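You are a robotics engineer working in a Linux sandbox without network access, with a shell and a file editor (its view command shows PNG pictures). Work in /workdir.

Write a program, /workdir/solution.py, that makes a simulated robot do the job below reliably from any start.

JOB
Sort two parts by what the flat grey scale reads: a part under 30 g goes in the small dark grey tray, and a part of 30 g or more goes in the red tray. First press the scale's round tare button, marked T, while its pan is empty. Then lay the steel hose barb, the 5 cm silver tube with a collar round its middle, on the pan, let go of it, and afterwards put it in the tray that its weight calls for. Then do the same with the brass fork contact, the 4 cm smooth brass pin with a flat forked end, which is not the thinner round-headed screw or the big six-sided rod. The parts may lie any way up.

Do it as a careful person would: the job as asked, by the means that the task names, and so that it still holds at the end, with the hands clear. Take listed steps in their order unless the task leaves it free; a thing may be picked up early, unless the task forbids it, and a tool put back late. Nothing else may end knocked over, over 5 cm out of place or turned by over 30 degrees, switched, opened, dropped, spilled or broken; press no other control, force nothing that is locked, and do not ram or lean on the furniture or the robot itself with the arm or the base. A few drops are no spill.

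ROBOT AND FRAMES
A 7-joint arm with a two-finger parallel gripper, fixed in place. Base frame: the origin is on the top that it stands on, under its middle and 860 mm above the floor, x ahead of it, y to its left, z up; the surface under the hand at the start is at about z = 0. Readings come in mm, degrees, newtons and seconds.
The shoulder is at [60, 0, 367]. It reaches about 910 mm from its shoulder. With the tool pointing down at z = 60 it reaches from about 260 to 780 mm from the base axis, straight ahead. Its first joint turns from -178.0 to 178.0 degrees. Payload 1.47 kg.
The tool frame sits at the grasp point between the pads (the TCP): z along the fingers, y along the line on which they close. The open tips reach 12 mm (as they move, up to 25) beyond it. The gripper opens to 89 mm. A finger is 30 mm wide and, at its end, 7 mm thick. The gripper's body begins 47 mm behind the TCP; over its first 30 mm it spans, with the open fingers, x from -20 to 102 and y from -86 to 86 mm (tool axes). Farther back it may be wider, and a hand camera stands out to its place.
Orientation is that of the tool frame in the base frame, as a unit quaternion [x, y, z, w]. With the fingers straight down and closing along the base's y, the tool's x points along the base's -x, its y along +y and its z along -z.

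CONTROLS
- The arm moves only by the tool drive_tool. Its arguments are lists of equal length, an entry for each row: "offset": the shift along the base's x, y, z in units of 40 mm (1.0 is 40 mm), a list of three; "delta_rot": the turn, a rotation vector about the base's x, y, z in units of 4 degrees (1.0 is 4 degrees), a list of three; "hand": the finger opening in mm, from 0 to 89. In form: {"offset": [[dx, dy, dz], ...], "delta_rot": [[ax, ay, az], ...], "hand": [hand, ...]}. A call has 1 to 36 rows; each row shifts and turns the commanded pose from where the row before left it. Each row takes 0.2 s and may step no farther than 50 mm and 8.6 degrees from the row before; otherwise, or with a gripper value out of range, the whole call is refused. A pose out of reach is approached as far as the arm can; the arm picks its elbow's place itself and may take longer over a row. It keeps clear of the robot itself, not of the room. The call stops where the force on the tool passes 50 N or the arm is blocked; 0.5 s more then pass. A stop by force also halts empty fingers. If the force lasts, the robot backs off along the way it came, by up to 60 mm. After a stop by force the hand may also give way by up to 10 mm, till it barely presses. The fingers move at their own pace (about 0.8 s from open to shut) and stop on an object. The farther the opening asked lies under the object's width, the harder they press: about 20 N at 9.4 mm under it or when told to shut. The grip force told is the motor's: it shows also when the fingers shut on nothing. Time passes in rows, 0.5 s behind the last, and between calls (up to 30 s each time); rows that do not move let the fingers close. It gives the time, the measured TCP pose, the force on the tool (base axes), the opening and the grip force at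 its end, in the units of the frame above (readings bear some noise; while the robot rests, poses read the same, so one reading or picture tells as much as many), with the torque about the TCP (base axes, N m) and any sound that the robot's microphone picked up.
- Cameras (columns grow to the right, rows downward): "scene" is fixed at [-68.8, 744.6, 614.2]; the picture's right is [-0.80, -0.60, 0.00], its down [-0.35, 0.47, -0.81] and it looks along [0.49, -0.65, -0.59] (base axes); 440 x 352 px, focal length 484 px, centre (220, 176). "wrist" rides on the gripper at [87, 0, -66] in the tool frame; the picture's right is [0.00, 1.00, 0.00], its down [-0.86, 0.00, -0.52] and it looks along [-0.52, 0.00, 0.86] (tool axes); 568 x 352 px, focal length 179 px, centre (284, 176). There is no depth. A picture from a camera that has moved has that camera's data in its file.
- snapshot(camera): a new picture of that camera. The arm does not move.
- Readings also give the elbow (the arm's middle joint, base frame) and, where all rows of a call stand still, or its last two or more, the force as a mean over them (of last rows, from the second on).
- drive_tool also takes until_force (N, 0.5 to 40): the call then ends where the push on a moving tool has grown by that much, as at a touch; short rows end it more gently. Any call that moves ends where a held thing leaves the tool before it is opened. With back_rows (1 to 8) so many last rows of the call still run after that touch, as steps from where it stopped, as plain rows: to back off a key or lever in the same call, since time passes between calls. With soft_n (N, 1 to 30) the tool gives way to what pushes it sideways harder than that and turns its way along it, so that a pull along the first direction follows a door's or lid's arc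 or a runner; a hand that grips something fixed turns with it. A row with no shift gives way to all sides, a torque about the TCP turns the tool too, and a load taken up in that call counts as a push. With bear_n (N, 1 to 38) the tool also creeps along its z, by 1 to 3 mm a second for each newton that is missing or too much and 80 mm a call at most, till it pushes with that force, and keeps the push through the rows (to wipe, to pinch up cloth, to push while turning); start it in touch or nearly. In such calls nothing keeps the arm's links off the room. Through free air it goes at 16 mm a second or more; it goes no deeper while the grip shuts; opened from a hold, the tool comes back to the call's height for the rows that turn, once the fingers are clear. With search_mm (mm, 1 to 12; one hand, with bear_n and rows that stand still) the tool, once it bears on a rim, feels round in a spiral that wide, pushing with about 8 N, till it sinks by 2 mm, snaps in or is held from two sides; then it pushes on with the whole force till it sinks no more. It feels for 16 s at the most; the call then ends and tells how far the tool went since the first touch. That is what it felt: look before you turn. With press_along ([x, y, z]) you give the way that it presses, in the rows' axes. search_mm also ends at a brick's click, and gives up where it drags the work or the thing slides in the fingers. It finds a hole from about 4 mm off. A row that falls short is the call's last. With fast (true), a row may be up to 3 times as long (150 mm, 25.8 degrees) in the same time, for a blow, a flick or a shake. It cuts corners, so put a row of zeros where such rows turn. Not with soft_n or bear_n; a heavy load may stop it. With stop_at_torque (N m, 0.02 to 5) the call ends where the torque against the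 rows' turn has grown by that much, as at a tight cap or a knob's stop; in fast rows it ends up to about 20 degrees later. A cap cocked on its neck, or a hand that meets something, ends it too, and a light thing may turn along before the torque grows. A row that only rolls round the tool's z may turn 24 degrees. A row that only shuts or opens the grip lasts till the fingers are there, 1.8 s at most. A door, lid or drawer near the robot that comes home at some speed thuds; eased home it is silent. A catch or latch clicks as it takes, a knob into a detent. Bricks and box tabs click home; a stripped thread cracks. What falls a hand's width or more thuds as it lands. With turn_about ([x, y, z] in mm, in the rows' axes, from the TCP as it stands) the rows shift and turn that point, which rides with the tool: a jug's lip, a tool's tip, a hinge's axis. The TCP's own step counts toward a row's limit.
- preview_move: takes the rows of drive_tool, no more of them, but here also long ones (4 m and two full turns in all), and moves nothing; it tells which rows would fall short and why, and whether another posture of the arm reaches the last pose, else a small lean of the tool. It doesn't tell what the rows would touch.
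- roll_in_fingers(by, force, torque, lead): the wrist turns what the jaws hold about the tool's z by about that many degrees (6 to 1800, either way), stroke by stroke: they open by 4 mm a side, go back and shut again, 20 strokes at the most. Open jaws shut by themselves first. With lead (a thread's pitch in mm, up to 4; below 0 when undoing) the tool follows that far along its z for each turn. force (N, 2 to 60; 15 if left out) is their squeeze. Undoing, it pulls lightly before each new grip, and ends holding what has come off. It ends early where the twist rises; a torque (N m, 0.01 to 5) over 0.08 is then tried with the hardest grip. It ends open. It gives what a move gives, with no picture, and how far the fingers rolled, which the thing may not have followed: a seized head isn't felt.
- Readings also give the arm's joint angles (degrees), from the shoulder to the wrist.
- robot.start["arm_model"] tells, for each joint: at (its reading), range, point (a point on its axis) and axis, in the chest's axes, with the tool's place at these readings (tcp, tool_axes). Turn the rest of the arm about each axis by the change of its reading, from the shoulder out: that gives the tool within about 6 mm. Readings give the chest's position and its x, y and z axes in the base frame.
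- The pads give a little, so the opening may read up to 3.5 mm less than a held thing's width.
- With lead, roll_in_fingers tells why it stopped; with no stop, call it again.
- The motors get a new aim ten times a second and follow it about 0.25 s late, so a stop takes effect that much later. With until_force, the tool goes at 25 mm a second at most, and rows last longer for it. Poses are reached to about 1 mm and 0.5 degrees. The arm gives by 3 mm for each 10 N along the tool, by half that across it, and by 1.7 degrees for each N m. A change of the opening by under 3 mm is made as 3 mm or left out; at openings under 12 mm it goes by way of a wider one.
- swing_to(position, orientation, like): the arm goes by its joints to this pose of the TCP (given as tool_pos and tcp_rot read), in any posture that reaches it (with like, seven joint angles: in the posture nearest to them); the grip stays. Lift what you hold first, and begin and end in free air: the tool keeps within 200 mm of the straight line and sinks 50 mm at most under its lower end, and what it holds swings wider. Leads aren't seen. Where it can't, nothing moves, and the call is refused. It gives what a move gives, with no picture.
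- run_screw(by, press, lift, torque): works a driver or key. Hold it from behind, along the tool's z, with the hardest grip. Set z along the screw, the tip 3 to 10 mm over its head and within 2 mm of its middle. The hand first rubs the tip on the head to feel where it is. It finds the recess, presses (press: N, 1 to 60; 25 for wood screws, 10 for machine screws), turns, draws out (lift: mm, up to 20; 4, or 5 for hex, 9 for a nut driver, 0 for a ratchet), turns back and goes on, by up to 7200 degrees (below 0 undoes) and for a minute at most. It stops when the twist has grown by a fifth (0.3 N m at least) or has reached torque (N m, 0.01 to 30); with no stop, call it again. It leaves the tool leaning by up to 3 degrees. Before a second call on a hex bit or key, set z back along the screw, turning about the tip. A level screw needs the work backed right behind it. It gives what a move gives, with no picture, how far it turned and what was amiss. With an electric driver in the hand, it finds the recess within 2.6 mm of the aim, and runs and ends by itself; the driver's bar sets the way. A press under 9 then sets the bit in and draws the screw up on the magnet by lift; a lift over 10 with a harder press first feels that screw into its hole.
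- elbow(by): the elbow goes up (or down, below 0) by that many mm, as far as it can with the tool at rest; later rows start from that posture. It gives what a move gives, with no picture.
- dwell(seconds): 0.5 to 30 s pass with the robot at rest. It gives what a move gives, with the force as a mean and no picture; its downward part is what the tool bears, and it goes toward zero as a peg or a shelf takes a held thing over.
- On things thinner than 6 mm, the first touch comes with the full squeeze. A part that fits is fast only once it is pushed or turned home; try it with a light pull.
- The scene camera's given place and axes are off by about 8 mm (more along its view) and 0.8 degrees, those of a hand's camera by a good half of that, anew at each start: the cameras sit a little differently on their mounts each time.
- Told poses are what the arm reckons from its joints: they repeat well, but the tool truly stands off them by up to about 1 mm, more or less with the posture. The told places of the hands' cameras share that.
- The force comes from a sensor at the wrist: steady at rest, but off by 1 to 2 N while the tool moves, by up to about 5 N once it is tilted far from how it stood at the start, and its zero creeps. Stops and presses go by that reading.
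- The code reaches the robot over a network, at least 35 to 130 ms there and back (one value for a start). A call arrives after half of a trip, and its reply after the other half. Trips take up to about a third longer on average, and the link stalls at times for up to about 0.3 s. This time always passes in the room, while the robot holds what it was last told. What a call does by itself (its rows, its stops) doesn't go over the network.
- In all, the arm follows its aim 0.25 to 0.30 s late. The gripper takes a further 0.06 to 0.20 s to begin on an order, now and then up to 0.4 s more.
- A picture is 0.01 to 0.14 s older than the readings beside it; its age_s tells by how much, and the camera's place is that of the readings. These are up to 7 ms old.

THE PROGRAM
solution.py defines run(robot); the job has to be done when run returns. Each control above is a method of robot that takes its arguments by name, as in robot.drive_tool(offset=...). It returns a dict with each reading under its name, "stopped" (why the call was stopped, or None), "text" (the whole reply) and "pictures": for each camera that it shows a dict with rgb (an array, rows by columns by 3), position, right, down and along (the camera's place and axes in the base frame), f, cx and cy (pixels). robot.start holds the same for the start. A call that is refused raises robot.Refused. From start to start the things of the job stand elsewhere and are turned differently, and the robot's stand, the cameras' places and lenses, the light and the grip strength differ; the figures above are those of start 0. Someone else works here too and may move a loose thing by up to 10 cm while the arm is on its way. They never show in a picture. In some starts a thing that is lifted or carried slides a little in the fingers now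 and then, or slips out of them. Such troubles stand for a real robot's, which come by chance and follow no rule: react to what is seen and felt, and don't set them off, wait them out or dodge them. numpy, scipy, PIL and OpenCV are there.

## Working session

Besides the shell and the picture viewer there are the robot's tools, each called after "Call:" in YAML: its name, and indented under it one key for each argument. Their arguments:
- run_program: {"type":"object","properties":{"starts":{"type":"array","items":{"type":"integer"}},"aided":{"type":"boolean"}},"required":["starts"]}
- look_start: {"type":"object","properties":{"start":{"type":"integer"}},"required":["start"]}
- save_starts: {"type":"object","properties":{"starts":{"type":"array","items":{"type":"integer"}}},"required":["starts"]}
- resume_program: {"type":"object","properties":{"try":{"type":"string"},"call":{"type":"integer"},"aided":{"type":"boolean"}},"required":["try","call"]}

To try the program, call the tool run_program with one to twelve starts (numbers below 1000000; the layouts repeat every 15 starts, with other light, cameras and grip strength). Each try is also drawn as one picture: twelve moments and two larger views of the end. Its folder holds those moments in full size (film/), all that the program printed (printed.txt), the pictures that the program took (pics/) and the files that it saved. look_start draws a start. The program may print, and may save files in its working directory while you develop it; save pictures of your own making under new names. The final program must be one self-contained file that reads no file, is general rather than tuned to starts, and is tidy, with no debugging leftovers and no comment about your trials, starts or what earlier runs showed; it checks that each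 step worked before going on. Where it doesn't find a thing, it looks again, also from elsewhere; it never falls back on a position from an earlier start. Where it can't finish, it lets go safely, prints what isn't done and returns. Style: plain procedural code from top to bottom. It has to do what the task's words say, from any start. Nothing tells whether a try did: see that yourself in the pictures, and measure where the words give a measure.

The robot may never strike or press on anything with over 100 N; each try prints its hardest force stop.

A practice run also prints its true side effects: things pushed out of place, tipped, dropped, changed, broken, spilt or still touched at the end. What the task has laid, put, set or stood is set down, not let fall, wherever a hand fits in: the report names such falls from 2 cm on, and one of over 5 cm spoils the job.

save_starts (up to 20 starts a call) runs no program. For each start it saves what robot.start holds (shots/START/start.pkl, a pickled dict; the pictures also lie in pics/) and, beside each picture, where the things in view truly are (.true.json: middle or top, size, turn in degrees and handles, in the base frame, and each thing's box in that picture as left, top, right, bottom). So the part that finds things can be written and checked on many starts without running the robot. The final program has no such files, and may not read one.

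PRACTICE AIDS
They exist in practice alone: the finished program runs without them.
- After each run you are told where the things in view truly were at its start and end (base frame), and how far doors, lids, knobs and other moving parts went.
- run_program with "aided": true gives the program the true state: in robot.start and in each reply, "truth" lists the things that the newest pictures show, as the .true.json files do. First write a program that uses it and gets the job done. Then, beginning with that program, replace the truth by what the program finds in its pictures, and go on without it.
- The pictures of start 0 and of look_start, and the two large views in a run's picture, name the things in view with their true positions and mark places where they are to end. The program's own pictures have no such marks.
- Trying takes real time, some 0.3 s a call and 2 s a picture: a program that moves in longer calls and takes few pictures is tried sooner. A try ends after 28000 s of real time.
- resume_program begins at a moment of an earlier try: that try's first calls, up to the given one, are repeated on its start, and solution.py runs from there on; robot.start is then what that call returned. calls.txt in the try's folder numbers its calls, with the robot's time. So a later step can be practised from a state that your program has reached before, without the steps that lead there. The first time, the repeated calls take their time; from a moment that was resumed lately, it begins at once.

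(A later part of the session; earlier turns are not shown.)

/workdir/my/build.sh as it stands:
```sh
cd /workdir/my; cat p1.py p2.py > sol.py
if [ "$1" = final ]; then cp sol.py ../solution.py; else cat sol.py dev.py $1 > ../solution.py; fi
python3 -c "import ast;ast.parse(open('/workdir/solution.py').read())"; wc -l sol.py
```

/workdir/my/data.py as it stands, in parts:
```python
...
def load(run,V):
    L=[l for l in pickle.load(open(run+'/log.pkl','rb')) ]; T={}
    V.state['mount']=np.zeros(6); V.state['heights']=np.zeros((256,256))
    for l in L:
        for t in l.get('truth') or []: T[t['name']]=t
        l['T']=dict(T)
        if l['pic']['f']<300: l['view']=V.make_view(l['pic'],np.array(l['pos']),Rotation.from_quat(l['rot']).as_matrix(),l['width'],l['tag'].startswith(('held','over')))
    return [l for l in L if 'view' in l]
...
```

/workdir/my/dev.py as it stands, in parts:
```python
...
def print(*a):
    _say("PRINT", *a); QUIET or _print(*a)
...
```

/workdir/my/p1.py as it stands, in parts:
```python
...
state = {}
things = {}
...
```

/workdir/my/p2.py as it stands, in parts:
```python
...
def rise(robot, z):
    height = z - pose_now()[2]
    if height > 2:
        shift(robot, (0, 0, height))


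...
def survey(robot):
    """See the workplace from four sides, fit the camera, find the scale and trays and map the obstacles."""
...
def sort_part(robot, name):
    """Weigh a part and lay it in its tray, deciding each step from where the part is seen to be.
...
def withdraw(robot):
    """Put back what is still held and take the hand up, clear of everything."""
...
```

```bash
cd /workdir; cat my/p2.py
```

```text
# Moving

def tool_axes(yaw, lean=0):
    """The tool pointing down with its camera toward yaw, leaned so that the camera looks more downward."""
    return Rotation.from_euler("ZXY", [yaw, 180, lean], degrees=True).as_matrix()


def hand_pose(xy, z, yaw):
    """A pose of the downward tool, with its yaw counted within the wrist's range."""
    return np.array([xy[0], xy[1], z, bearing(xy) + wrap(yaw - bearing(xy))], float)


def tool_now():
    return np.array(state["reply"]["tool_pos"], float), Rotation.from_quat(state["reply"]["tcp_rot"]).as_matrix()


def pose_now():
    position, axes = tool_now()
    return hand_pose(position, position[2], bearing(axes[:, 1]) + 90)


def note(reply, may_stop=False):
    """Keep the newest readings, and raise if the held part is gone or the arm was stopped unexpectedly."""
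    state["reply"] = reply
    name, lost = state["held"], "left the tool" in (reply["stopped"] or "")
    if name and (lost or reply["width"] < 6):
        state["held"] = None
        things[name] = dict(things[name], xy=pose_now()[:2], score=0)
        raise RuntimeError(f"the {name} slipped out of the fingers")
    if lost or reply["stopped"] and not may_stop:
        raise RuntimeError(f"the arm was stopped ({reply['stopped']})")
    return reply


def drive(robot, goal, step=35, **guard):
    """Go straight to a pose of the downward tool, or as far as it gets."""
    start = pose_now()
    rows = int(np.clip(np.ceil(max(np.linalg.norm((goal - start)[:3]) / step, abs(goal[3] - start[3]) / 7.5)), 1, 36))
    axes = [tool_now()[1]] + [tool_axes(yaw) for yaw in np.linspace(start[3], goal[3], rows + 1)[1:]]
    turns = np.array([Rotation.from_matrix(b @ a.T).as_rotvec(degrees=True) for a, b in zip(axes, axes[1:])])
    turns *= np.minimum(1, 8.5 / (np.linalg.norm(turns, axis=1, keepdims=True) + 1e-9))
    return note(robot.drive_tool(offset=[((goal - start)[:3] / rows / 40).tolist()] * rows, delta_rot=(turns / 4).tolist(),
                                 hand=[state["opening"]] * rows, **guard), may_stop=True)


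def shift(robot, by):
    """Shift the tool without turning it."""
    rows = int(np.ceil(np.linalg.norm(by) / 40 + 1e-6))
    return note(robot.drive_tool(offset=[(np.array(by) / rows / 40).tolist()] * rows, delta_rot=[[0, 0, 0]] * rows,
                                 hand=[state["opening"]] * rows))


def set_fingers(robot, opening):
    state["opening"] = float(opening)
    return shift(robot, (0, 0, 0))["width"]


def swing(robot, camera, yaw, lean):
    """Bring the camera to a high place, with the elbow up."""
    axes = tool_axes(yaw, lean)
    position = camera - axes @ CAMERA
    note(robot.swing_to(position=position.tolist(), orientation=Rotation.from_matrix(axes).as_quat().tolist(),
                        like=[bearing(position), 0, 0, 130, 0, 50, wrap(bearing(position) - yaw)]))


def headroom(poses):
    """The room granted to the wrist, whose air no picture shows: less for poses that are high and far from the middle."""
    return (500 - poses[:, 2] - np.linalg.norm(poses[:, :2] - state["centre"], axis=1)) / 3


def clearance(poses):
    """How far the hand keeps from obstacles, mapped or felt, and from the ends of its reach, up to 40 mm."""
    poses = np.atleast_2d(poses)
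    ahead, across = heading(poses[:, None, 3]), heading(poses[:, None, 3] + 90)
    balls = np.dstack([poses[:, None, :2] + HAND[:, :1] * ahead + HAND[:, 1:2] * across, poses[:, None, 2] - HAND[:, 2]])
    gap = (state["obstacles"].query(balls, distance_upper_bound=110)[0] - HAND[:, 3]).min(1)
    for bump in state["bumps"]:
        gap = np.minimum(gap, np.linalg.norm(poses[:, :3] - bump, axis=1) / 2)
    radius = np.hypot(poses[:, 0], poses[:, 1])
    return np.minimum(np.min([gap, headroom(poses), radius - 245, 795 - radius], 0), 40)


def awkwardness(poses):
    """A cost for poses that come near obstacles, wind up the wrist or need a long turn."""
    poses = np.atleast_2d(poses)
    wound = np.abs(poses[:, 3] - bearing(poses.T))
    return (0.12 * np.maximum(35 - clearance(poses), 0) ** 2 + 0.5 * np.maximum(wound - 120, 0) + 10 * np.maximum(wound - 155, 0)
            + 0.06 * np.abs(poses[:, 3] - pose_now()[3]))


def travel(robot, goal):
    """Go to a pose by the shortest way that keeps clear, round obstacles rather than over them."""
    if clearance(goal)[0] < -20:
        raise RuntimeError("there is no room for the hand")
    start = pose_now()
    middle = (start + goal)[:2] / 2
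    vias = [middle, start[:2], goal[:2]] + [middle + r * heading(a) for r in (70, 140) for a in range(0, 360, 45)]
    low, high = sorted((start[2], goal[2]))
    routes = []
    for z in (high, max(low, LOW_Z), high + 70, high + 150, high + 240):
        for via in vias:
            for yaw in ((start[3] + goal[3]) / 2, start[3], goal[3]):
                route = np.array([start, [*start[:2], z, start[3]], [*via, z, yaw], [*goal[:2], z, goal[3]], goal])
                lengths = np.linalg.norm(np.diff(route, axis=0), axis=1)
                gaps = [clearance(np.linspace(a, b, int(n / 15) + 2)) for a, b, n in zip(route, route[1:], lengths)]
                tight = sum(n * np.mean(np.maximum(30 - gap, 0) ** 2) for n, gap in zip(lengths, gaps))
                routes.append((lengths.sum() + 2 * abs(z - high) + tight / 20 + 0.01 * len(routes), route, gaps))
        if min(cost for cost, _, _ in routes) < 4 * (z - high + 70):
            break
    _, route, gaps = min(routes, key=lambda entry: entry[0])
    if np.allclose(route[2], (route[1] + route[3]) / 2):
        route, gaps = route[[0, 1, 3, 4]], [gaps[0], np.r_[gaps[1], gaps[2]], gaps[3]]
    for before, pose, gap in zip(route, route[1:], gaps):
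        guard = {"until_force": 8} if gap.min() < 20 or state["bumps"] else {}
        if np.abs(pose - pose_now()).max() > 2 and drive(robot, pose, 25 if state["held"] else 35, **guard)["stopped"]:
            state["bumps"].append(pose_now()[:3])
            drive(robot, before, until_force=8)
            raise RuntimeError("something is in the hand's way")


def descend(robot, z, step, force):
    """Go straight down to z or to a touch; tell the height reached."""
    goal = state["over"].copy()
    goal[2] = z
    return drive(robot, goal, step, until_force=force)["tool_pos"][2]


def hover(robot, pose, z):
    state["over"] = np.array([pose[0], pose[1], z, pose[3]])
    travel(robot, state["over"])


def go_home(robot):
    travel(robot, hand_pose(state["centre"], 300, bearing(state["centre"])))


def rise(robot, z):
    height = z - pose_now()[2]
    if height > 2:
        shift(robot, (0, 0, height))


# Looking

def take_picture(robot):
    note(robot.dwell(seconds=0.5))
    picture = robot.snapshot(camera="wrist")["pictures"]["wrist"]
    return make_view(picture, *tool_now(), state["reply"]["width"], state["held"])


def look_at(robot, xy, z, slant, yaw=None):
    """Take a picture of a spot from a clear pose at about height z, if possible with the camera toward yaw."""
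    poses = np.array([hand_pose(xy + (slant * (height - CAMERA[2]) - CAMERA[0]) * heading(turn), height, turn)
                      for height in z + np.array([0, 40, 90, 150]) for turn in range(0, 360, 15)])
    cameras = poses[:, :3] + np.column_stack([CAMERA[0] * heading(poses[:, 3]), [-CAMERA[2]] * len(poses)])
    cost = awkwardness(poses) + 0.6 * (poses[:, 2] - z) + 4 * np.maximum(50 - headroom(poses), 0)
    cost += 15 * sum(is_hidden(cameras, spot) for spot in make_grid(xy, 25, 25, 25).reshape(-1, 2))
    if yaw is not None:
        cost += 0.4 * np.abs(wrap(poses[:, 3] - yaw))
    state["opening"] = 0.0
    travel(robot, poses[cost.argmin()])
    return take_picture(robot)


def find_workplace(robot):
    """Look down from high up, where the fixed camera points and where the hand began, till the scale is plain to see."""
    scene = robot.start["pictures"]["scene"]
    place, along = np.array(scene["position"]), np.array(scene["along"])
    ways = bearing(place - along * place[2] / along[2]), bearing(robot.start["tool_pos"])
    for way, turn in [(way, turn) for turn in (0, 80, -80) for way in ways]:
        spot = 500 * heading(way)
        swing(robot, at_height(spot, 480), way + turn, 33)
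        view = take_picture(robot)
        wood = view["rgb"][is_wood(view["rgb"]) & view["shown"]]
        if len(wood) < 5000:
            continue
        state["grey"] = np.median(tint(wood), 0) - (0.59, 0.05)
        state["light"] = np.percentile(lightness(wood), 75)
        scale, tray = [find_box([view], name, spot, 550) for name in ("scale", "red tray")]
        if scale["score"] > SURE["scale"] + 0.1:
            middle = 2 * scale["xy"] + tray["xy"] * (tray["score"] > SURE["red tray"])
            state["centre"] = 500 * heading(bearing(middle))
            return
    raise RuntimeError("the scale was not found")


def survey(robot):
    """See the workplace from four sides, fit the camera, find the scale and trays and map the obstacles."""
    centre = state["centre"]
    outward, sideways = heading(bearing(centre) + np.array([0, 90]))
    stations = []
    for out, side, turn in ((-20, 130, -90), (70, -20, -30), (-30, -130, 30), (-90, 10, 100)):
        swing(robot, at_height(centre + out * outward + side * sideways, 470), bearing(centre) + turn, 20)
        stations.append([take_picture(robot)])
        for step in (outward, sideways - outward):
            shift(robot, at_height(40 * step, 0))
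            stations[-1].append(take_picture(robot))
    swing(robot, at_height(centre, 370), bearing(centre), 0)
    views = [station[0] for station in stations]
    for _ in range(2):
        calibrate(views, centre)
    for name in BOXES:
        things[name] = find_box(views, name, centre, 400)
    points = np.concatenate([edge_points(view, neighbours) for view, *neighbours in stations])
    map_obstacles(points, views)
    map_clutter(views)
    return views


def is_same(found, known, slack):
    """Whether two sightings agree. A part that doesn't lie flat seems to point another way from each side."""
    aligned = found["posture"] != "flat" or abs(wrap(found["yaw"] - known["yaw"], 180)) < 15
    return aligned and np.linalg.norm(found["xy"] - known["xy"]) < (7 if found["posture"] == "standing" else slack)


def look_for(robot, name, guess, lenient=False):
    """Look round a guessed place from changing sides and heights, till two sightings agree."""
    low = 190 if name == "scale" else LOW_Z if state["held"] else 130
    sure, span = 0.28 if lenient else SURE[name], 70 if lenient or guess["posture"] == "standing" else 130
    sightings, aim, yaw = [guess], guess["xy"], None
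    for higher, slant in ((0, 0.2), (0, 0.25), (50, 0.45), (50, 0.25), (120, 0.3), (30, 0.3)):
        if any(clearance([hand_pose(aim, z, turn) for turn in range(0, 360, 15)]).max() < -15 for z in (LOW_Z, low + higher)):
            continue
        view = look_at(robot, aim, low + higher, slant, yaw)
        found = find([view], name, aim, span, guess["posture"])
        if lenient and found["posture"] == "flat":
            found["posture"] = "unclear"
        agreeing = [other["score"] for other in sightings if is_same(found, other, 12)]
        if agreeing and found["score"] > sure - min(max(agreeing) - sure, 0.07):
            things[name] = found
            return view
        sightings.append(found)
        aim, yaw = (found if found["score"] > sure - 0.1 else guess)["xy"], pose_now()[3] + 100
    return None


def locate(robot, name):
    """Find a thing afresh, and return the view that shows it.

    Look near where it was, else anywhere, else near where it was for a part on end or for a poorer likeness.
    """
    state["ruled out"] = []
    view = look_for(robot, name, things[name])
    if view:
        return view
    go_home(robot)
    views = survey(robot)
    for _ in range(3 if name in PARTS else 1):
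        guess = find(views, name, state["centre"], 350)
        view = look_for(robot, name, guess) if guess["score"] > SURE[name] - 0.15 else None
        if view:
            return view
        state["ruled out"].append(guess["xy"])
    state["ruled out"] = []
    if name in PARTS:
        view = (look_for(robot, name, dict(things[name], posture="standing", score=0))
                or look_for(robot, name, dict(things[name], posture="unclear"), lenient=True))
    if not view:
        raise LookupError(f"the {name} was not found")
    return view


def locate_neighbours(robot, name):
    """Find afresh the boxes whose edges lie close to a part, since its fall can shift them; tell if there are any."""
    close = [box for box in BOXES if abs(outside_box(things[name]["xy"], box)) < 40]
    for box in close:
        locate(robot, box)
    return bool(close)


def still_there(robot, name, slack):
    """Check from right above a thing that it hasn't moved.

    Glare can hide it from there, so a doubt is dropped once a fresh look has found it in the same place.
    """
    known, doubted = things[name], state["doubted"].pop(name, None)
    if doubted and is_same(known, doubted, slack):
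        return True
    found = find([take_picture(robot)], name, known["xy"], 60, known["posture"])
    if found["score"] > 0.35 and is_same(found, known, slack):
        return True
    state["doubted"][name] = known
    return False


def read_scale(robot):
    """Read the display from one side after another, till two readings agree."""
    readings = []
    for _ in range(2):
        for turn, slant in ((180, 0.1), (180, 0.45), (270, 0.45), (0, 0.45), (90, 0.45)):
            scale = things["scale"]
            grams = read_display(look_at(robot, spot_on(scale, DISPLAY), 110, slant, scale["yaw"] + turn))
            if grams is not None and grams in readings:
                return grams
            readings.append(grams)
        locate(robot, "scale")
    raise RuntimeError("the display could not be read")


# The job

def tare(robot):
    """Press the tare button with the shut fingers till it clicks, and see that the scale reads zero."""
    for force in (4, 6, 9):
        view = locate(robot, "scale")
        for name in PARTS:
            found = find_part([view], name, spot_on(things["scale"], PAN), 50)
            if found["floor"] == "scale" and found["score"] > SURE[name]:
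                locate(robot, name)
                if things[name]["floor"] == "scale":
                    raise LookupError(f"the pan is not empty: the {name} lies on it")
        button = spot_on(things["scale"], BUTTON)
        poses = np.array([hand_pose(button, FLOORS["scale"] + tip_reach(0), yaw) for yaw in range(0, 360, 15)])
        pose = poses[awkwardness(poses).argmin()]
        hover(robot, pose, LOW_Z)
        descend(robot, pose[2] + 10, 4, force)
        descend(robot, pose[2] - 3, 1, force)
        clicked = "click" in state["reply"]["text"]
        rise(robot, LOW_Z)
        if clicked and read_scale(robot) == 0:
            return
    raise RuntimeError("the tare button did not take")


def outline(pose, half_x, inner_y, outer_y):
    """Points that cover two strips, one on each side of the tool's middle."""
    local = [(x, side * y) for x in np.linspace(-half_x, half_x, 5) for y in (inner_y, outer_y) for side in (-1, 1)]
    return spot_on({"xy": pose[:2], "yaw": pose[3]}, local)


def plan_grip(view, name):
    """The best grip: square across the part's middle, or, where walls leave no room, off its middle or by its ends."""
    part, (length, _, thickness) = things[name], PARTS[name]
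    leaning, length = part["posture"] == "leaning", thickness if part["posture"] == "standing" else length
    room = free_room(view, name, part["floor"], part["xy"])
    grips = []
    for turn in (0, *range(60, 121, 6)):
        aslant, lengthwise = np.abs(heading(turn))
        width = thickness * aslant + length * lengthwise
        play = max(11 - aslant * length / 2, 0) if turn else min(17, length / 2 - 3)
        for yaw in part["yaw"] + turn + np.array([0, 180]):
            for along in np.unique(np.linspace(-play, play, 5)):
                pose = hand_pose(part["xy"] + along * heading(yaw), FLOORS[part["floor"]] + tip_reach(width) + 1.8, yaw)
                missed = sum(np.linalg.norm((pose - other)[:2]) < 6 and abs(wrap(pose[3] - other[3], 180)) < 15
                             for other in state["missed"])
                cost = (60 + abs(turn - 90)) * bool(turn) + 2 * abs(along) + 70 * missed + awkwardness(pose)[0]
                for spare in (22, 13, 8):
                    half = (width + spare) / 2
                    lacking = 0 if leaning else max(4 - room(outline(pose, 15, half, half + 9)).min(), 0)
                    grips.append({"cost": cost + (0.1 + 0.2 * lengthwise) * (22 - spare) ** 2 + 8 * lacking ** 2, "pose": pose,
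                                  "width": width, "opening": width + spare, "square": not (turn or along or leaning)})
    return min(grips, key=lambda grip: grip["cost"])


def pick_up(robot, name, view):
    part, grip = things[name], plan_grip(view, name)
    pose, state["opening"] = grip["pose"], float(grip["opening"])
    hover(robot, pose, pose[2] + 55)
    if not still_there(robot, name, 8):
        raise RuntimeError(f"the {name} doesn't show where it was")
    set_fingers(robot, grip["opening"])
    state["missed"].append(pose)
    if descend(robot, pose[2], 3, 4) > pose[2] + (25 if part["posture"] == "leaning" else 3):
        raise RuntimeError(f"the fingers met something on the way down to the {name}")
    if part["posture"] == "leaning":
        shift(robot, (0, 0, 2.5))
    if not max(PARTS[name][2] - 7.5, 7) < set_fingers(robot, 0) < grip["width"] + 4:
        set_fingers(robot, grip["opening"])
        raise RuntimeError(f"the fingers did not close on the {name}")
    over_floor = pose_now()[2] - FLOORS[part["floor"]]
    state.update(held=name, grip=grip, over_floor=over_floor, missed=[])
    drive(robot, np.array([*pose[:2], over_floor + LIFT, pose[3]]), 10)


def plan_place(view, floor):
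    """The pose at which the held part and the opening fingers have the most room in a tray."""
    name, tray = state["held"], things[floor]
    room = free_room(view, name, floor, tray["xy"])
    poses = np.array([hand_pose(xy, FLOORS[floor] + state["over_floor"], tray["yaw"] + turn)
                      for xy in make_grid(tray["xy"], 24, 16, 4, tray["yaw"]).reshape(-1, 2) for turn in range(0, 360, 15)])
    half = state["reply"]["width"] / 2
    gaps = np.array([room(np.concatenate([outline(pose, 15, half, half + 15), outline(pose, PARTS[name][0] / 2, 0, 8)])).min()
                     for pose in poses])
    return poses[(awkwardness(poses) + 1.5 * np.maximum(16 - gaps, 0) ** 2).argmin()]


def let_go(robot, floor, early):
    """Lower the held part till it rests on the floor below, at most so many mm early, and open the fingers."""
    rest, lowest = FLOORS[floor] + state["over_floor"], FLOORS[floor] + tip_reach(state["reply"]["width"]) - 2
    descend(robot, rest + 8, 3, 4)
    if not any(descend(robot, lowest, 1, force) < rest + slack for force, slack in ((2, 2), (3, 5), (7, early))):
        state["grip"]["square"] = False
        raise RuntimeError("the part met something on the way down")
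    name, state["held"] = state["held"], None
    things[name] = dict(things[name], xy=state["over"][:2], yaw=state["over"][3], score=SURE[name] + 0.1)
    set_fingers(robot, state["reply"]["width"] + 12)
    drive(robot, state["over"] + (0, 0, 20, 0), 10)


def set_down(robot, floor):
    """Lay the held part on the pan or in a tray.

    An early touch on the open pan is a part that hangs low in the fingers; over a tray it could be the rim.
    """
    if floor == "scale":
        poses = np.array([hand_pose(spot_on(things[floor], PAN), FLOORS[floor] + state["over_floor"], yaw)
                          for yaw in things[floor]["yaw"] + np.arange(0, 360, 15)])
        pose = poses[(awkwardness(poses) + 0.3 * np.abs(poses[:, 3] - bearing(poses.T))).argmin()]
    else:
        pose = plan_place(locate(robot, floor), floor)
    hover(robot, pose, state["over_floor"] + LIFT)
    if not still_there(robot, floor, 35 if floor == "scale" else 8):
        if floor == "scale":
            locate(robot, floor)
        raise RuntimeError(f"the {floor} doesn't show where it was")
    let_go(robot, floor, LIFT if floor == "scale" else 10)


def sort_part(robot, name):
    """Weigh a part and lay it in its tray, deciding each step from where the part is seen to be.

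    A part that couldn't be gripped squarely goes by way of the pan, where it is gripped anew.
    """
    tray, laid = None, False
    for _ in range(16):
        try:
            rise(robot, LOW_Z)
            if not state["held"]:
                view = locate(robot, name)
                if things[name]["floor"] != tray and locate_neighbours(robot, name):
                    view = locate(robot, name)
                if things[name]["floor"] == tray:
                    return tray
                on_pan = outside(things[name]["xy"], spot_on(things["scale"], PAN), things["scale"]["yaw"], (90, 90)) < 0
                if tray is None and laid and on_pan:
                    grams = read_scale(robot)
                    laid = False
                    if grams == 0:
                        raise RuntimeError("the scale shows no weight")
                    tray = "grey tray" if grams < LIMIT_GRAMS else "red tray"
                    print(f"The {name} weighs {grams} g.")
                pick_up(robot, name, view)
            set_down(robot, tray if tray and state["grip"]["square"] else "scale")
            laid = True
        except RuntimeError as trouble:
            print(f"Trying again: {trouble}.")
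    raise LookupError(f"too many tries with the {name}")


def withdraw(robot):
    """Put back what is still held and take the hand up, clear of everything."""
    if state["held"]:
        hover(robot, state["grip"]["pose"], state["over_floor"] + LIFT)
        let_go(robot, things[state["held"]]["floor"], 2 * LIFT)
    if "obstacles" in state:
        go_home(robot)


def run(robot):
    things.clear()
    state.clear()
    state.update({"reply": robot.start, "mount": np.zeros(6), "opening": 0.0, "held": None, "clutter": True,
                  "missed": [], "bumps": [], "ruled out": [], "doubted": {}})
    to_do = ["tare the scale"] + [f"weigh and sort the {name}" for name in PARTS]
    try:
        rise(robot, 340)
        find_workplace(robot)
        views = survey(robot)
        for name in PARTS:
            things[name] = find_part(views, name, state["centre"], 350)
        tare(robot)
        to_do.pop(0)
        for name in PARTS:
            print(f"The {name} lies in the {sort_part(robot, name)}.")
            to_do.pop(0)
    except (RuntimeError, LookupError, robot.Refused) as trouble:
        print(f"Stopped: {trouble}. Not done: {'; '.join(to_do)}.")
    try:
        withdraw(robot)
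    except (RuntimeError, robot.Refused) as trouble:
        print(f"The hand could not withdraw: {trouble}.")
```

```bash
cd /workdir; cat my/dev.py; echo ------; cat my/drops.py; echo -----; cat my/tr2.py; echo; cat my/tr3.py; ls runs | tail -20; awk 'length>130{print FILENAME": "FNR": "length}' my/p1.py my/p2.py
```

```text
# ---- development logging (not part of the final program)
import pickle as _pk, time as _tm
_LOG = []; QUIET = False
_OUT = []
def _say(*a):
    _OUT.append('%6.1f ' % state["reply"].get("time", 0) + ' '.join(str(x) for x in a))
_note = note
def note(reply, may_stop=False):
    state["reply"] = reply
    _say('  at', reply["tool_pos"], 'yaw %.0f' % pose_now()[3], 'w', reply["width"], 'F', reply["contact_force"], 'E', reply["elbow"], 'J', [round(j) for j in reply["joint angles"]], 'STOP ' + str(reply["stopped"]) if reply["stopped"] else '', [l for l in reply["text"].splitlines() if 'heard' in l] or '')
    return _note(reply, may_stop)
_make_view = make_view
def make_view(picture, position, axes, opening, holding):
    _LOG.append(dict(pic=picture, pos=position, axes=axes, width=opening, held=holding, things={k: dict(v) for k, v in things.items()}, st={k: state.get(k) for k in ('mount', 'grey', 'light', 'centre')}))
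    _say('picture', len(_LOG) - 1)
    return _make_view(picture, position, axes, opening, holding)
def _wrap(name):
    f = globals()[name]
    def g(*a, **k):
        t = _tm.process_time()
        r = f(*a, **k)
        txt = r
        if isinstance(r, dict) and "score" in r: txt = '%.2f %s %.0f %s' % (r["score"], np.round(r["xy"], 1), r["yaw"], r.get("floor", "") + {"leaning": " LEAN", "standing": " STAND"}.get(r.get("posture"), ""))
        elif isinstance(r, dict): txt = '%s open %.0f w %.0f cost %.0f %s' % (np.round(r["pose"]), r["opening"], r["width"], r["cost"], 'sq' * r["square"])
        _say(name.upper(), [x for x in a if isinstance(x, str)], txt, '(%.1fs)' % (_tm.process_time() - t))
        return r
    globals()[name] = g
for _n in ('find_box', 'find_part', 'read_display', 'plan_grip', 'plan_place'): _wrap(_n)
_take = take_picture
def take_picture(robot):
    note(robot.dwell(seconds=0.5))
    shot = robot.snapshot(camera="wrist")
    view = make_view(shot["pictures"]["wrist"], *tool_now(), state["reply"]["width"], state["held"])
    _LOG[-1]['truth'] = shot.get("truth")
    for t in shot.get("truth") or []:
        if t['name'] in ('steel hose barb', 'brass fork contact'):
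            key = str((t.get('centre'), t.get('yaw'), t.get('tilt')))
            if state.get('T' + t['name']) != key and not state["held"]:
                state['T' + t['name']] = key; _say('TRUE', t['name'][6:10], key)
    return view
_drive = drive
def drive(robot, goal, step=35, **guard):
    _say('drive', np.round(goal, 1), guard or '', 'clear %.0f' % clearance(np.linspace(pose_now(), goal, 12)).min())
    return _drive(robot, goal, step, **guard)
_print = print
def print(*a):
    _say("PRINT", *a); QUIET or _print(*a)
_run = run
def run(robot):
    _LOG.clear(); _OUT.clear()
    try:
        _run(robot)
    finally:
        open('trace.txt', 'w').write('\n'.join(_OUT))
        _pk.dump((_LOG, state["obstacles"].data if "obstacles" in state else None), open('log2.pkl', 'wb'))
        _print('time', state["reply"].get("time"), 'pictures', len(_LOG))
------

# ---- dev scenario: deliberate drops on box edges to practise recovery
DROPS = {}
_set_down = set_down
def set_down(robot, floor):
    name = state["held"]
    rng = state.setdefault('rng', np.random.default_rng(int(abs(state["mount"][0]) * 1e4)))
    own, other = ("grey tray", "red tray") if name == "hose barb" else ("red tray", "grey tray")
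    todo = state.setdefault('D' + name, [own, own, "scale", own])
    if not todo or floor == "scale":
        return _set_down(robot, floor)
    box = todo.pop(0)
    source = things[own if box == "scale" else "scale"]["xy"]
    way = heading(bearing(source - things[box]["xy"]) + rng.uniform(-35, 35))
    line = things[box]["xy"] + np.arange(0, 200)[:, None] * way
    out = rng.uniform(-4, 12)
    xy = line[np.abs(outside_box(line, box) - out).argmin()]
    turn = bearing(way) + rng.uniform(-60, 60)
    poses = np.array([hand_pose(xy, LOW_Z, turn + k) for k in (0, 180)])
    travel(robot, poses[awkwardness(poses).argmin()])
    _say('DROP', box, round(out), round(turn - bearing(way)), np.round(xy))
    set_fingers(robot, state["reply"]["width"] + 15)
    robot.dwell(seconds=1)
    set_fingers(robot, 0)
_sort_part = sort_part
def sort_part(robot, name):
    for _ in range(2):
        try:
            return _sort_part(robot, name)
        except LookupError as e:
            print('GAVE UP', e)
            if 'not found' in str(e): return None
QUIET = True
-----
import subprocess,sys,re
t=subprocess.run(['python3','tr.py',sys.argv[1]],capture_output=True,text=True).stdout
t=re.sub(r'>[-\d,]+( c-?\d+)?( J3=-?\d+)?; ?','',t)
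t=t.replace('FIND_PART ','').replace('FIND_BOX ','').replace('hose barb','B').replace('fork contact','F').replace('PRINT Trying again: the','!').replace('PLAN_GRIP','GRIP').replace(' tray','')
t=re.sub(r'(\d\d+)\.\d*',r'\1',t); t=re.sub(r' *\n *',' | ',t); t=t.replace('DROP','\nDROP')
print(t)

# after each DROP: the finds, grips and messages up to the next successful lift
import sys,re,glob
for f in sorted(glob.glob('/workdir/runs/'+sys.argv[1]+'/trace.txt')):
    out=[f.split('/')[-2]]; on=False; k=0
    for l in open(f):
        r=l[7:].strip()
        if r.startswith('picture'): k=r.split()[1]
        if r.startswith('DROP') or ('slipped' in r and not on): on=True; out.append('\n'+r.replace(' tray','').replace('PRINT Trying again: the ',''))
        elif 'lies in' in r or 'GAVE' in r or 'Stopped' in r: out.append(r[6:]); on=False
        elif on and r.startswith('FIND_PART'):
            m=re.search(r"\] (\S+) \[ ?(\S+) +(\S+) *\] (\S+) (\w+)(.*?)\(",r); out.append('#%s %s %.0f,%.0f/%s%s%s'%(k,m[1],float(m[2]),float(m[3]),m[4],m[5][0],'L'*('LEAN' in m[6])))
        elif on and r.startswith('TRUE'): out.append('T'+r[5]+re.sub(r'\.0|None| ','',r[10:]))
        elif on and r.startswith('PLAN_GRIP'): out.append('GRIP'+re.sub(r'\.| +(?=\s)','',r.split("']")[1].rsplit('(',1)[0]))
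        elif on and r.startswith('PRINT') and 'slipped' not in r: out.append('!'+r[6:].replace('Trying again: ','')[:42])
        elif on and 'passed its limit' in r or 'blocked' in r: out.append('FORCE')
    print(' '.join(out))
024_start107
024_start108
024_start109
024_start110
024_start126
024_start96
025_start112
025_start113
025_start114
025_start115
025_start116
025_start117
025_start118
025_start126
026_start116
026_start119
026_start120
026_start121
026_start122
026_start123
my/p1.py: 345: 140
my/p1.py: 378: 132
```

```bash
cd /workdir; cat my/ed.py
```

```text
def edit(f,pairs):
    s=open(f).read()
    for a,b in pairs:
        assert s.count(a)==1,(s.count(a),a)
        s=s.replace(a,b)
    open(f,'w').write(s)
```

```bash
cd /workdir; python3 my/tr3.py '025_start116' | cut -c1-1500; grep -n -B2 -A12 'slipped' runs/025_start116/trace.txt | cut -c1-170 | head -80; ls runs/025_start116; sed -n 1,5p runs/025_start116/calls.txt | cut -c1-200
```

```text
025_start116 The hose barb lies in the grey tray. 
fork contact slipped out of the fingers. #28 0.72 574,346/46b #29 0.75 575,347/46b GRIP [575 347 27 46] open 34 w 12 cost 6 sq  #30 0.73 575,347/46b #32 0.66 426,411/50s !The fork contact weighs 36 g. GRIP [426 411 45 50] open 34 w 12 cost 5 sq  #35 0.70 425,411/44s #36 0.40 657,308/53b #37 0.14 529,290/14b #38 0.19 526,283/162b #39 0.42 521,296/99b #40 0.23 516,285/33b #41 0.25 655,308/56b #53 0.38 725,176/120b #53 0.21 682,494/62b #53 0.20 755,142/139b #54 0.22 518,290/157b #55 0.22 526,283/163b #56 0.48 522,298/84b GRIP [522 298 27 -96] open 34 w 12 cost 3 sq  #57 0.69 524,300/82b !the red tray doesn't show where it was. #61 0.25 485,115/21b #62 0.17 617,191/44r #63 0.33 723,176/118b #64 0.21 724,176/115b #65 0.45 726,175/122b #77 0.41 725,175/123b #77 0.27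 684,496/52b #77 0.17 743,429/11b #78 0.15 619,200/102r #79 0.16 617,191/56r #80 0.19 631,190/163r #81 0.15 615,200/22r #82 0.17 620,190/97r #83 0.19 618,204/98r Stopped: the fork contact was not found. Not done: weigh and sort the fork contact.
189- 164.9 drive [588.  360.   66.3  48. ]  clear 40
190- 166.6   at [587.9, 360.2, 67.1] yaw 48 w 0.0 F [0.3, -0.4, 0.0] E [302.0, 113.9, 497.1] J [22, 54, 16, 82, -18, 46, -3] STOP stopped in row 5: the held thing left th
191: 166.6 PRINT Trying again: the fork contact slipped out of the fingers.
192- 166.6 drive [587.9 360.2 130.   47.7]  clear 40
193- 167.7   at [587.5, 360.2, 130.2] yaw 48 w 0.0 F [0.1, -0.3, 0.2] E [287.0, 106.0, 528.0] J [21, 48, 18, 83, -16, 52, -4]  
194- 167.7 drive [554.1 326.4 130.   45. ]  clear 40
195- 168.7   at [554.1, 326.0, 129.7] yaw 45 w 0.0 F [0.4, -0.1, 0.2] E [268.0, 86.1, 561.8] J [18, 39, 18, 97, -16, 46, -2]  
196- 169.8   at [554.3, 326.3, 129.8] yaw 45 w 0.0 F [0.3, -0.1, -0.1] E [268.0, 86.1, 561.8] J [18, 39, 18, 97, -16, 46, -2]  
197- 169.8 picture 28
198- 169.8 FIND_PART ['fork contact'] 0.72 [573.9 346.2] 46 bench (0.4s)
199- 169.8 drive [606.8 327.2 130.  150. ]  clear 40
200- 173.9   at [607.4, 327.9, 130.2] yaw 150 w 0.0 F [0.1, 0.0, 0.1] E [314.0, 56.1, 512.3] J [6, 52, 35, 82, -33, 57, -101]  
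201- 174.9   at [607.4, 327.6, 130.1] yaw 150 w 0.0 F [0.2, -0.1, -0.1] E [314.0, 57.0, 511.9] J [6, 52, 35, 82, -33, 56, -101]  
202- 174.9 picture 29
203- 174.9 FIND_PART ['fork contact'] 0.75 [574.9 347.2] 46 bench (0.4s)
--
264- 224.3 drive [570.5 223.2  68.  -45. ]  clear 35
265- 227.4   at [548.9, 251.0, 68.2] yaw -31 w 0.0 F [-0.1, 0.1, 0.1] E [256.9, 106.9, 563.0] J [29, 39, -2, 109, 3, 32, 56] STOP stopped in row 12: the held thing left t
266: 227.4 PRINT Trying again: the fork contact slipped out of the fingers.
267- 227.4 drive [548.9 251.  130.  -31.1]  clear 40
268- 228.7   at [548.0, 250.8, 130.0] yaw -31 w 0.0 F [0.1, -0.4, -0.1] E [231.2, 94.1, 592.1] J [30, 31, -2, 110, 2, 40, 57]  
269- 228.7 drive [507.5 274.9 130.  -30. ]  clear 40
270- 229.7   at [509.0, 274.9, 130.0] yaw -30 w 0.0 F [0.3, -0.4, 0.1] E [212.9, 98.0, 603.0] J [33, 28, -2, 115, 1, 37, 61]  
271- 230.8   at [508.8, 275.1, 129.8] yaw -30 w 0.0 F [0.4, -0.3, 0.0] E [212.9, 98.0, 603.0] J [33, 28, -2, 115, 1, 37, 61]  
272- 230.8 picture 36
273- 230.8 FIND_PART ['fork contact'] 0.40 [656.9 308. ] 53 bench (0.5s)
274- 230.8 drive [630.  281.1 130.   45. ]  clear 40
275- 234.4   at [629.3, 280.8, 130.1] yaw 45 w 0.0 F [-0.2, -0.2, -0.3] E [292.9, 83.0, 533.0] J [17, 46, 12, 84, -11, 51, -12]  
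276- 235.5   at [629.6, 281.0, 130.1] yaw 45 w 0.0 F [-0.1, -0.2, 0.0] E [293.0, 83.8, 533.1] J [17, 46, 12, 84, -11, 51, -12]  
277- 235.5 picture 37
278- 235.5 FIND_PART ['fork contact'] 0.14 [528.9 290. ] 14 bench (0.3s)
calls.txt
film
film.png
log2.pkl
pics
printed.txt
solution.py
trace.txt
1 1.0 s drive_tool
2 4.8 s swing_to
3 6.0 s dwell
4 6.0 s snapshot
5 9.7 s swing_to
```

```bash
cd /workdir; grep -n -E ' 22[5-9]\.[0-9] s| 27[0-9]\.[0-9] s' runs/025_start116/calls.txt; grep -n 'picture 6[01]$' runs/025_start116/trace.txt; python3 - <<'E'
import pickle, numpy as np
L,obs=pickle.load(open('runs/025_start116/log2.pkl','rb'))
np.set_printoptions(precision=3,suppress=True)
for k in (36,):
    print(L[k]['things']); print(L[k]['st'])
E
```

```text
162:162 227.4 s drive_tool
163:163 228.7 s drive_tool
164:164 229.7 s drive_tool
187:187 272.4 s swing_to
188:188 273.5 s dwell
189:189 273.6 s snapshot
190:190 274.6 s drive_tool
191:191 275.6 s dwell
192:192 275.7 s snapshot
193:193 276.8 s drive_tool
194:194 277.9 s dwell
195:195 278.0 s snapshot
408: 360.2 picture 60
429: 379.6 picture 61
{'scale': {'score': np.float32(0.7253084), 'xy': array([409.688, 423.996]), 'yaw': np.float64(315.0), 'vague': False}, 'grey tray': {'score': np.float32(0.9011871), 'xy': array([468.021, 213.996]), 'yaw': np.int64(135), 'vague': False}, 'red tray': {'score': np.float32(0.8415562), 'xy': array([613.021, 180.662]), 'yaw': np.int64(44)}, 'hose barb': {'score': np.float32(0.7371397), 'xy': array([469.021, 211.996]), 'yaw': np.int64(135), 'floor': 'grey tray', 'leaning': False, 'vague': False}, 'fork contact': {'score': 0, 'xy': array([548.9, 251. ]), 'yaw': np.int64(50), 'floor': 'scale', 'leaning': False, 'vague': False}}
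{'mount': array([-0.099,  3.948,  5.854, -0.286, -0.404, -0.035]), 'grey': array([0.033, 0.05 ]), 'light': np.float32(4.7869077), 'centre': array([408.021, 288.996])}
```

```bash
cd /workdir; cat > my/stand.py <<'E'

# ---- dev scenario: resume with a part that stands on end
def _run(robot):
    things.clear(); state.clear()
    state.update({"reply": robot.start, "mount": np.array([-0.099, 3.948, 5.854, -0.286, -0.404, -0.035]), "opening": 0.0, "held": None, "clutter": True,
                  "missed": [], "bumps": [], "ruled out": [], "doubted": {}, "grey": np.array([0.033, 0.05]), "light": 4.787, "centre": np.array([408., 289.])})
    rise(robot, 340)
    survey(robot)
    things["hose barb"] = dict(score=0.7, xy=np.array([469., 212.]), yaw=135, floor="grey tray", posture="flat")
    things["fork contact"] = dict(score=0, xy=np.array([548.9, 251.]), yaw=50, floor="scale", posture="flat")
    try:
        print(sort_part(robot, "fork contact"))
    except (RuntimeError, LookupError, robot.Refused) as trouble:
        print(f"Stopped: {trouble}.")
    withdraw(robot)
E
sh my/build.sh stand.py
```

```text
943 sol.py
```

Call:
resume_program:
  try: "025_start116"
  call: 162
  aided: true

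```text
start 116: the program ran to its end; ended at 453 s after 166 calls; force stops 0; side effects: none; picture: runs/027_start116/film.png
truly, at the start (base frame, mm): parts scale tare button middle [310.0, 446.0, 19.0], slid to -0.0 (shut 0.0, open 2.0); steel hose barb middle [322.0, 251.0, 9.0], turned -135.0 degrees; parts scale pan top [423.0, 412.0, 18.0], turned -135.0 degrees; count tray top [468.0, 214.0, 4.0], turned -45.0 degrees; brass fork contact middle [587.0, 361.0, 6.0], turned -135.0 degrees; reject tray top [610.0, 183.0, 4.0], turned -136.0 degrees; power switch of the dryer middle [532.0, 97.0, 150.0], turned to 9.0 degrees (shut 9.0, open -9.0); heat dial of the dryer middle [427.0, 1.0, 155.0], turned to -90.0 degrees (shut -90.0, open 90.0); grey counting tray middle [468.0, 214.0, 9.0], turned -45.0 degrees; zero key of the tester middle [770.0, 228.0, 217.0], slid to -0.0 (shut 0.0, open 2.0); red tray for rejects middle [610.0, 183.0, 11.0], turned -136.0 degrees; drawer of the parts dryer middle [479.0, -6.0, 59.0], slid to 0.0 (shut 0.0, open 160.0); start key of the dryer middle [386.0, -54.0, 152.0], slid to -0.0 (shut 0.0, open 2.0); ram of the tester middle [810.0, 195.0, 238.0], slid to -0.0 (shut 0.0, open 76.0); parts dryer middle [540.0, -66.0, 103.0], turned -135.0 degrees; parts scale middle [410.0, 424.0, 9.0], turned -135.0 degrees
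truly, at the end (base frame, mm): parts scale tare button middle [310.0, 446.0, 19.0], slid to -0.0 (shut 0.0, open 2.0); steel hose barb middle [470.0, 210.0, 13.0], turned -47.0 degrees; parts scale pan top [423.0, 412.0, 18.0], turned -135.0 degrees; count tray top [468.0, 214.0, 4.0], turned -45.0 degrees; brass fork contact middle [617.0, 188.0, 24.0], turned -2.0 degrees; reject tray top [610.0, 183.0, 4.0], turned -136.0 degrees; power switch of the dryer middle [532.0, 97.0, 150.0], turned to 9.0 degrees (shut 9.0, open -9.0); grey counting tray middle [468.0, 214.0, 9.0], turned -45.0 degrees; parts scale middle [410.0, 424.0, 9.0], turned -135.0 degrees; heat dial of the dryer middle [427.0, 1.0, 155.0], turned to -90.0 degrees (shut -90.0, open 90.0); vice jaw middle [148.0, 347.0, 70.0], slid to 0.0 (shut 0.0, open 80.0); red tray for rejects middle [610.0, 183.0, 11.0], turned -136.0 degrees; start key of the dryer middle [386.0, -54.0, 152.0], slid to -0.0 (shut 0.0, open 2.0); zero key of the tester middle [770.0, 228.0, 217.0], slid to -0.0 (shut 0.0, open 2.0); threaded nickel sleeve middle [603.0, 148.0, 12.0], turned -116.0 degrees; drawer of the parts dryer middle [479.0, -6.0, 59.0], slid to 0.0 (shut 0.0, open 160.0)
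truly, parts that move: parts scale tare button slides from 0 (shut) to 2 (open) mm: -0 at the start, -0 to 1.4 on the way, -0 at the end; power switch of the dryer turns from 9 (shut) to -9 (open) degrees: 9 at the start, 9 to 9 on the way, 9 at the end; heat dial of the dryer turns from -90 (shut) to 90 (open) degrees: -90 at the start, -90 to -90 on the way, -90 at the end; zero key of the tester slides from 0 (shut) to 2 (open) mm: -0 at the start, -0 to -0 on the way, -0 at the end; drawer of the parts dryer slides from 0 (shut) to 160 (open) mm: 0 at the start, 0 to 0 on the way, 0 at the end; start key of the dryer slides from 0 (shut) to 2 (open) mm: -0 at the start, -0 to -0 on the way, -0 at the end; ram of the tester slides from 0 (shut) to 76 (open) mm: -0 at the start, -0 to -0 on the way, -0 at the end; vice jaw slides from 0 (shut) to 80 (open) mm: 0 at the start, 0 to 0 on the way, 0 at the end
The fork contact weighs 36 g.
Trying again: the fork contact doesn't show where it was.
red tray
time 452.8 pictures 42
```

```bash
cd /workdir; grep -E 'FIND_PART|PLAN|PRINT|TRUE|picture' runs/027_start116/trace.txt | grep -v '^.*picture' | cut -c1-140
```

```text
 232.8 TRUE hose ([470.0, 210.0, 13.0], -47.0, 97)
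 232.8 TRUE fork ([523.0, 288.0, 20.0], -20.0, 0)
 273.1 FIND_PART ['fork contact'] 0.18 [518.9 290. ] 163 bench (0.3s)
 278.3 FIND_PART ['fork contact'] 0.34 [655.9 308. ] 56 bench (0.4s)
 288.3 FIND_PART ['fork contact'] 0.59 [522.9 301. ] 82 bench (0.4s)
 293.3 FIND_PART ['fork contact'] 0.20 [516.9 286. ] 34 bench (0.3s)
 299.8 FIND_PART ['fork contact'] 0.25 [529.9 273. ] 132 bench (0.3s)
 304.7 FIND_PART ['fork contact'] 0.21 [654.9 307. ] 39 bench (0.3s)
 346.5 FIND_PART ['fork contact'] 0.30 [724. 177.] 119 bench (1.3s)
 346.5 FIND_PART ['fork contact'] 0.23 [681. 491.] 64 bench (1.4s)
 346.5 FIND_PART ['fork contact'] 0.17 [740. 430.] 3 bench (1.4s)
 359.4 FIND_PART ['fork contact'] 0.51 [526.9 287. ] 8 bench STAND (0.4s)
 364.6 FIND_PART ['fork contact'] 0.76 [520.9 288. ] 151 bench STAND (0.4s)
 364.6 PLAN_GRIP ['fork contact'] [521. 288.  27. 151.] open 34 w 12 cost 2 sq (0.0s)
 368.5 FIND_PART ['fork contact'] 0.72 [517.9 289. ] 160 bench STAND (0.3s)
 392.6 TRUE fork ([421.0, 409.0, 38.0], -134.0, 0)
 392.6 FIND_PART ['fork contact'] 0.64 [422.4 410.6] 47 scale STAND (0.3s)
 400.1 PRINT The fork contact weighs 36 g.
 400.1 PLAN_GRIP ['fork contact'] [422. 411.  45.  47.] open 34 w 12 cost 5 sq (0.0s)
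 405.3 FIND_PART ['fork contact'] 0.59 [413.4 402.6] 42 scale (0.2s)
 405.3 PRINT Trying again: the fork contact doesn't show where it was.
 409.1 FIND_PART ['fork contact'] 0.72 [422.4 410.6] 137 scale STAND (0.3s)
 409.1 PLAN_GRIP ['fork contact'] [422. 411.  45. -43.] open 34 w 12 cost 5 sq (0.0s)
 425.8 PLAN_PLACE ['red tray'] [617.08805174 187.8906003   30.8         89.        ] (0.4s)
 447.3 TRUE fork ([617.0, 188.0, 24.0], -2.0, 0)
 447.3 FIND_PART ['fork contact'] 0.65 [616.3 188.3] 78 red tray STAND (0.3s)
 447.3 PRINT red tray
```

```bash
cd /workdir; ls -d runs/*104; f=$(ls -d runs/*104 | head -1); grep -n -E 'PLAN_GRIP|PRINT' $f/trace.txt | head -8 | cut -c1-150; n=$(grep -n 'met something' $f/trace.txt | head -1 | cut -d: -f1); sed -n "$((n-22)),$((n))p" $f/trace.txt | cut -c1-130
```

```text
runs/023_start104
runs/024_start104
86:  79.2 PLAN_GRIP ['hose barb'] [323. 322.  27.  44.] open 40 w 18 cost 38 sq (0.0s)
94:  85.3 PRINT Trying again: the hose barb doesn't show where it was.
107:  94.1 PLAN_GRIP ['hose barb'] [269. 261.  27.  27.] open 40 w 18 cost 67 sq (0.0s)
136: 121.2 PRINT Trying again: the part met something on the way down.
149: 129.8 PRINT Trying again: the part met something on the way down.
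162: 138.4 PRINT Trying again: the part met something on the way down.
175: 146.9 PRINT Trying again: the part met something on the way down.
188: 155.3 PRINT Trying again: the part met something on the way down.
 100.9 FIND_PART ['hose barb'] 0.73 [264.6 259.2] 29 bench (0.2s)
 102.1   at [268.8, 261.5, 81.8] yaw 27 w 39.9 F [0.1, -0.2, 0.0] E [147.8, 65.1, 643.8] J [27, 12, 20, 156, -18, 13, 38]  
 102.1 drive [268.6 261.2  26.7  27. ] {'until_force': 4} clear 13
 106.5   at [269.1, 261.4, 26.1] yaw 27 w 39.9 F [0.1, -0.2, 0.1] E [188.0, 114.0, 611.0] J [40, 25, 4, 152, -30, 4, 48]  
 107.9   at [269.1, 261.4, 26.2] yaw 27 w 18.0 F [0.2, 0.0, 0.1] E [188.0, 114.0, 611.0] J [40, 25, 4, 152, -30, 4, 48]  
 107.9 drive [268.6 261.2  67.2  27. ]  clear 12
 109.6   at [268.4, 260.3, 67.4] yaw 27 w 14.4 F [0.0, -0.3, -0.2] E [160.9, 74.9, 637.0] J [30, 15, 16, 155, -22, 11, 41]  
 109.6 drive [346.5 302.1  67.4  36. ]  clear 29
 111.2   at [346.5, 303.0, 66.9] yaw 36 w 14.4 F [-0.3, -0.1, 0.1] E [204.0, 86.1, 613.2] J [25, 25, 18, 138, -22, 20, 27]  
 111.2 drive [424.6 483.8  67.4  45. ]  clear 40
 113.5   at [424.7, 483.5, 68.7] yaw 45 w 14.4 F [-0.1, -0.2, 0.1] E [254.1, 166.0, 521.0] J [37, 49, 19, 92, -22, 42, 21]  
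 114.6   at [424.4, 483.2, 68.2] yaw 45 w 14.4 F [-0.1, -0.4, -0.1] E [253.8, 165.0, 520.9] J [37, 49, 19, 93, -22, 42, 21]  
 114.6 picture 21
 114.6 FIND_BOX ['scale'] 0.73 [416.9 501.6] 316  (0.2s)
 114.6 drive [424.6 483.8  52.2  45. ] {'until_force': 4} clear 40
 116.5   at [425.2, 483.5, 60.7] yaw 45 w 14.4 F [0.1, -0.1, -0.3] E [254.0, 169.0, 515.9] J [37, 50, 19, 92, -22, 42, 22] STOP st
 116.5 drive [424.6 483.8  40.8  45. ] {'until_force': 2} clear 40
 117.8   at [424.5, 484.0, 60.5] yaw 45 w 14.4 F [0.2, 0.1, 0.6] E [255.0, 168.2, 516.0] J [37, 50, 19, 92, -22, 41, 21] STOP stop
 117.8 drive [424.6 483.8  40.8  45. ] {'until_force': 3} clear 40
 119.1   at [425.4, 483.9, 60.3] yaw 45 w 14.4 F [0.1, 0.1, 0.5] E [255.0, 168.2, 516.0] J [37, 50, 19, 92, -22, 41, 21] STOP stop
 119.1 drive [424.6 483.8  40.8  45. ] {'until_force': 7} clear 40
 121.2   at [424.8, 483.7, 59.0] yaw 45 w 14.4 F [-0.2, -0.4, 0.9] E [254.9, 170.0, 514.8] J [37, 50, 19, 92, -22, 42, 22] STOP st
 121.2 PRINT Trying again: the part met something on the way down.
```

```bash
cd /workdir; grep -n -E ' 11[1-6]\.[0-9] s' runs/023_start104/calls.txt; python3 - <<'E'
import pickle, numpy as np
L,obs=pickle.load(open('runs/023_start104/log2.pkl','rb'))
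np.set_printoptions(precision=3,suppress=True)
for k in (21,):
    print(L[k]['things']); print(L[k]['st'])
print(obs.shape)
E
```

```text
81:81 111.2 s drive_tool
82:82 113.5 s drive_tool
83:83 114.6 s dwell
84:84 114.7 s snapshot
85:85 116.5 s drive_tool
{'scale': {'score': np.float32(0.75249535), 'xy': array([411.922, 496.559]), 'yaw': np.float64(315.0), 'vague': False}, 'grey tray': {'score': np.float32(0.827117), 'xy': array([436.922, 196.559]), 'yaw': np.int64(56)}, 'red tray': {'score': np.float32(0.8482488), 'xy': array([548.588, 319.892]), 'yaw': np.int64(78)}, 'hose barb': {'score': np.float32(0.7988702), 'xy': array([268.588, 261.225]), 'yaw': np.int64(27), 'floor': 'bench', 'leaning': False, 'vague': False}, 'fork contact': {'score': np.float32(0.6789031), 'xy': array([590.588, 432.225]), 'yaw': np.int64(48), 'floor': 'bench', 'leaning': False}}
{'mount': array([-0.399, -3.325, -0.056,  0.778, -0.248, -0.534]), 'grey': array([0.153, 0.082]), 'light': np.float32(4.761909), 'centre': array([363.588, 343.225])}
(42395, 3)
```

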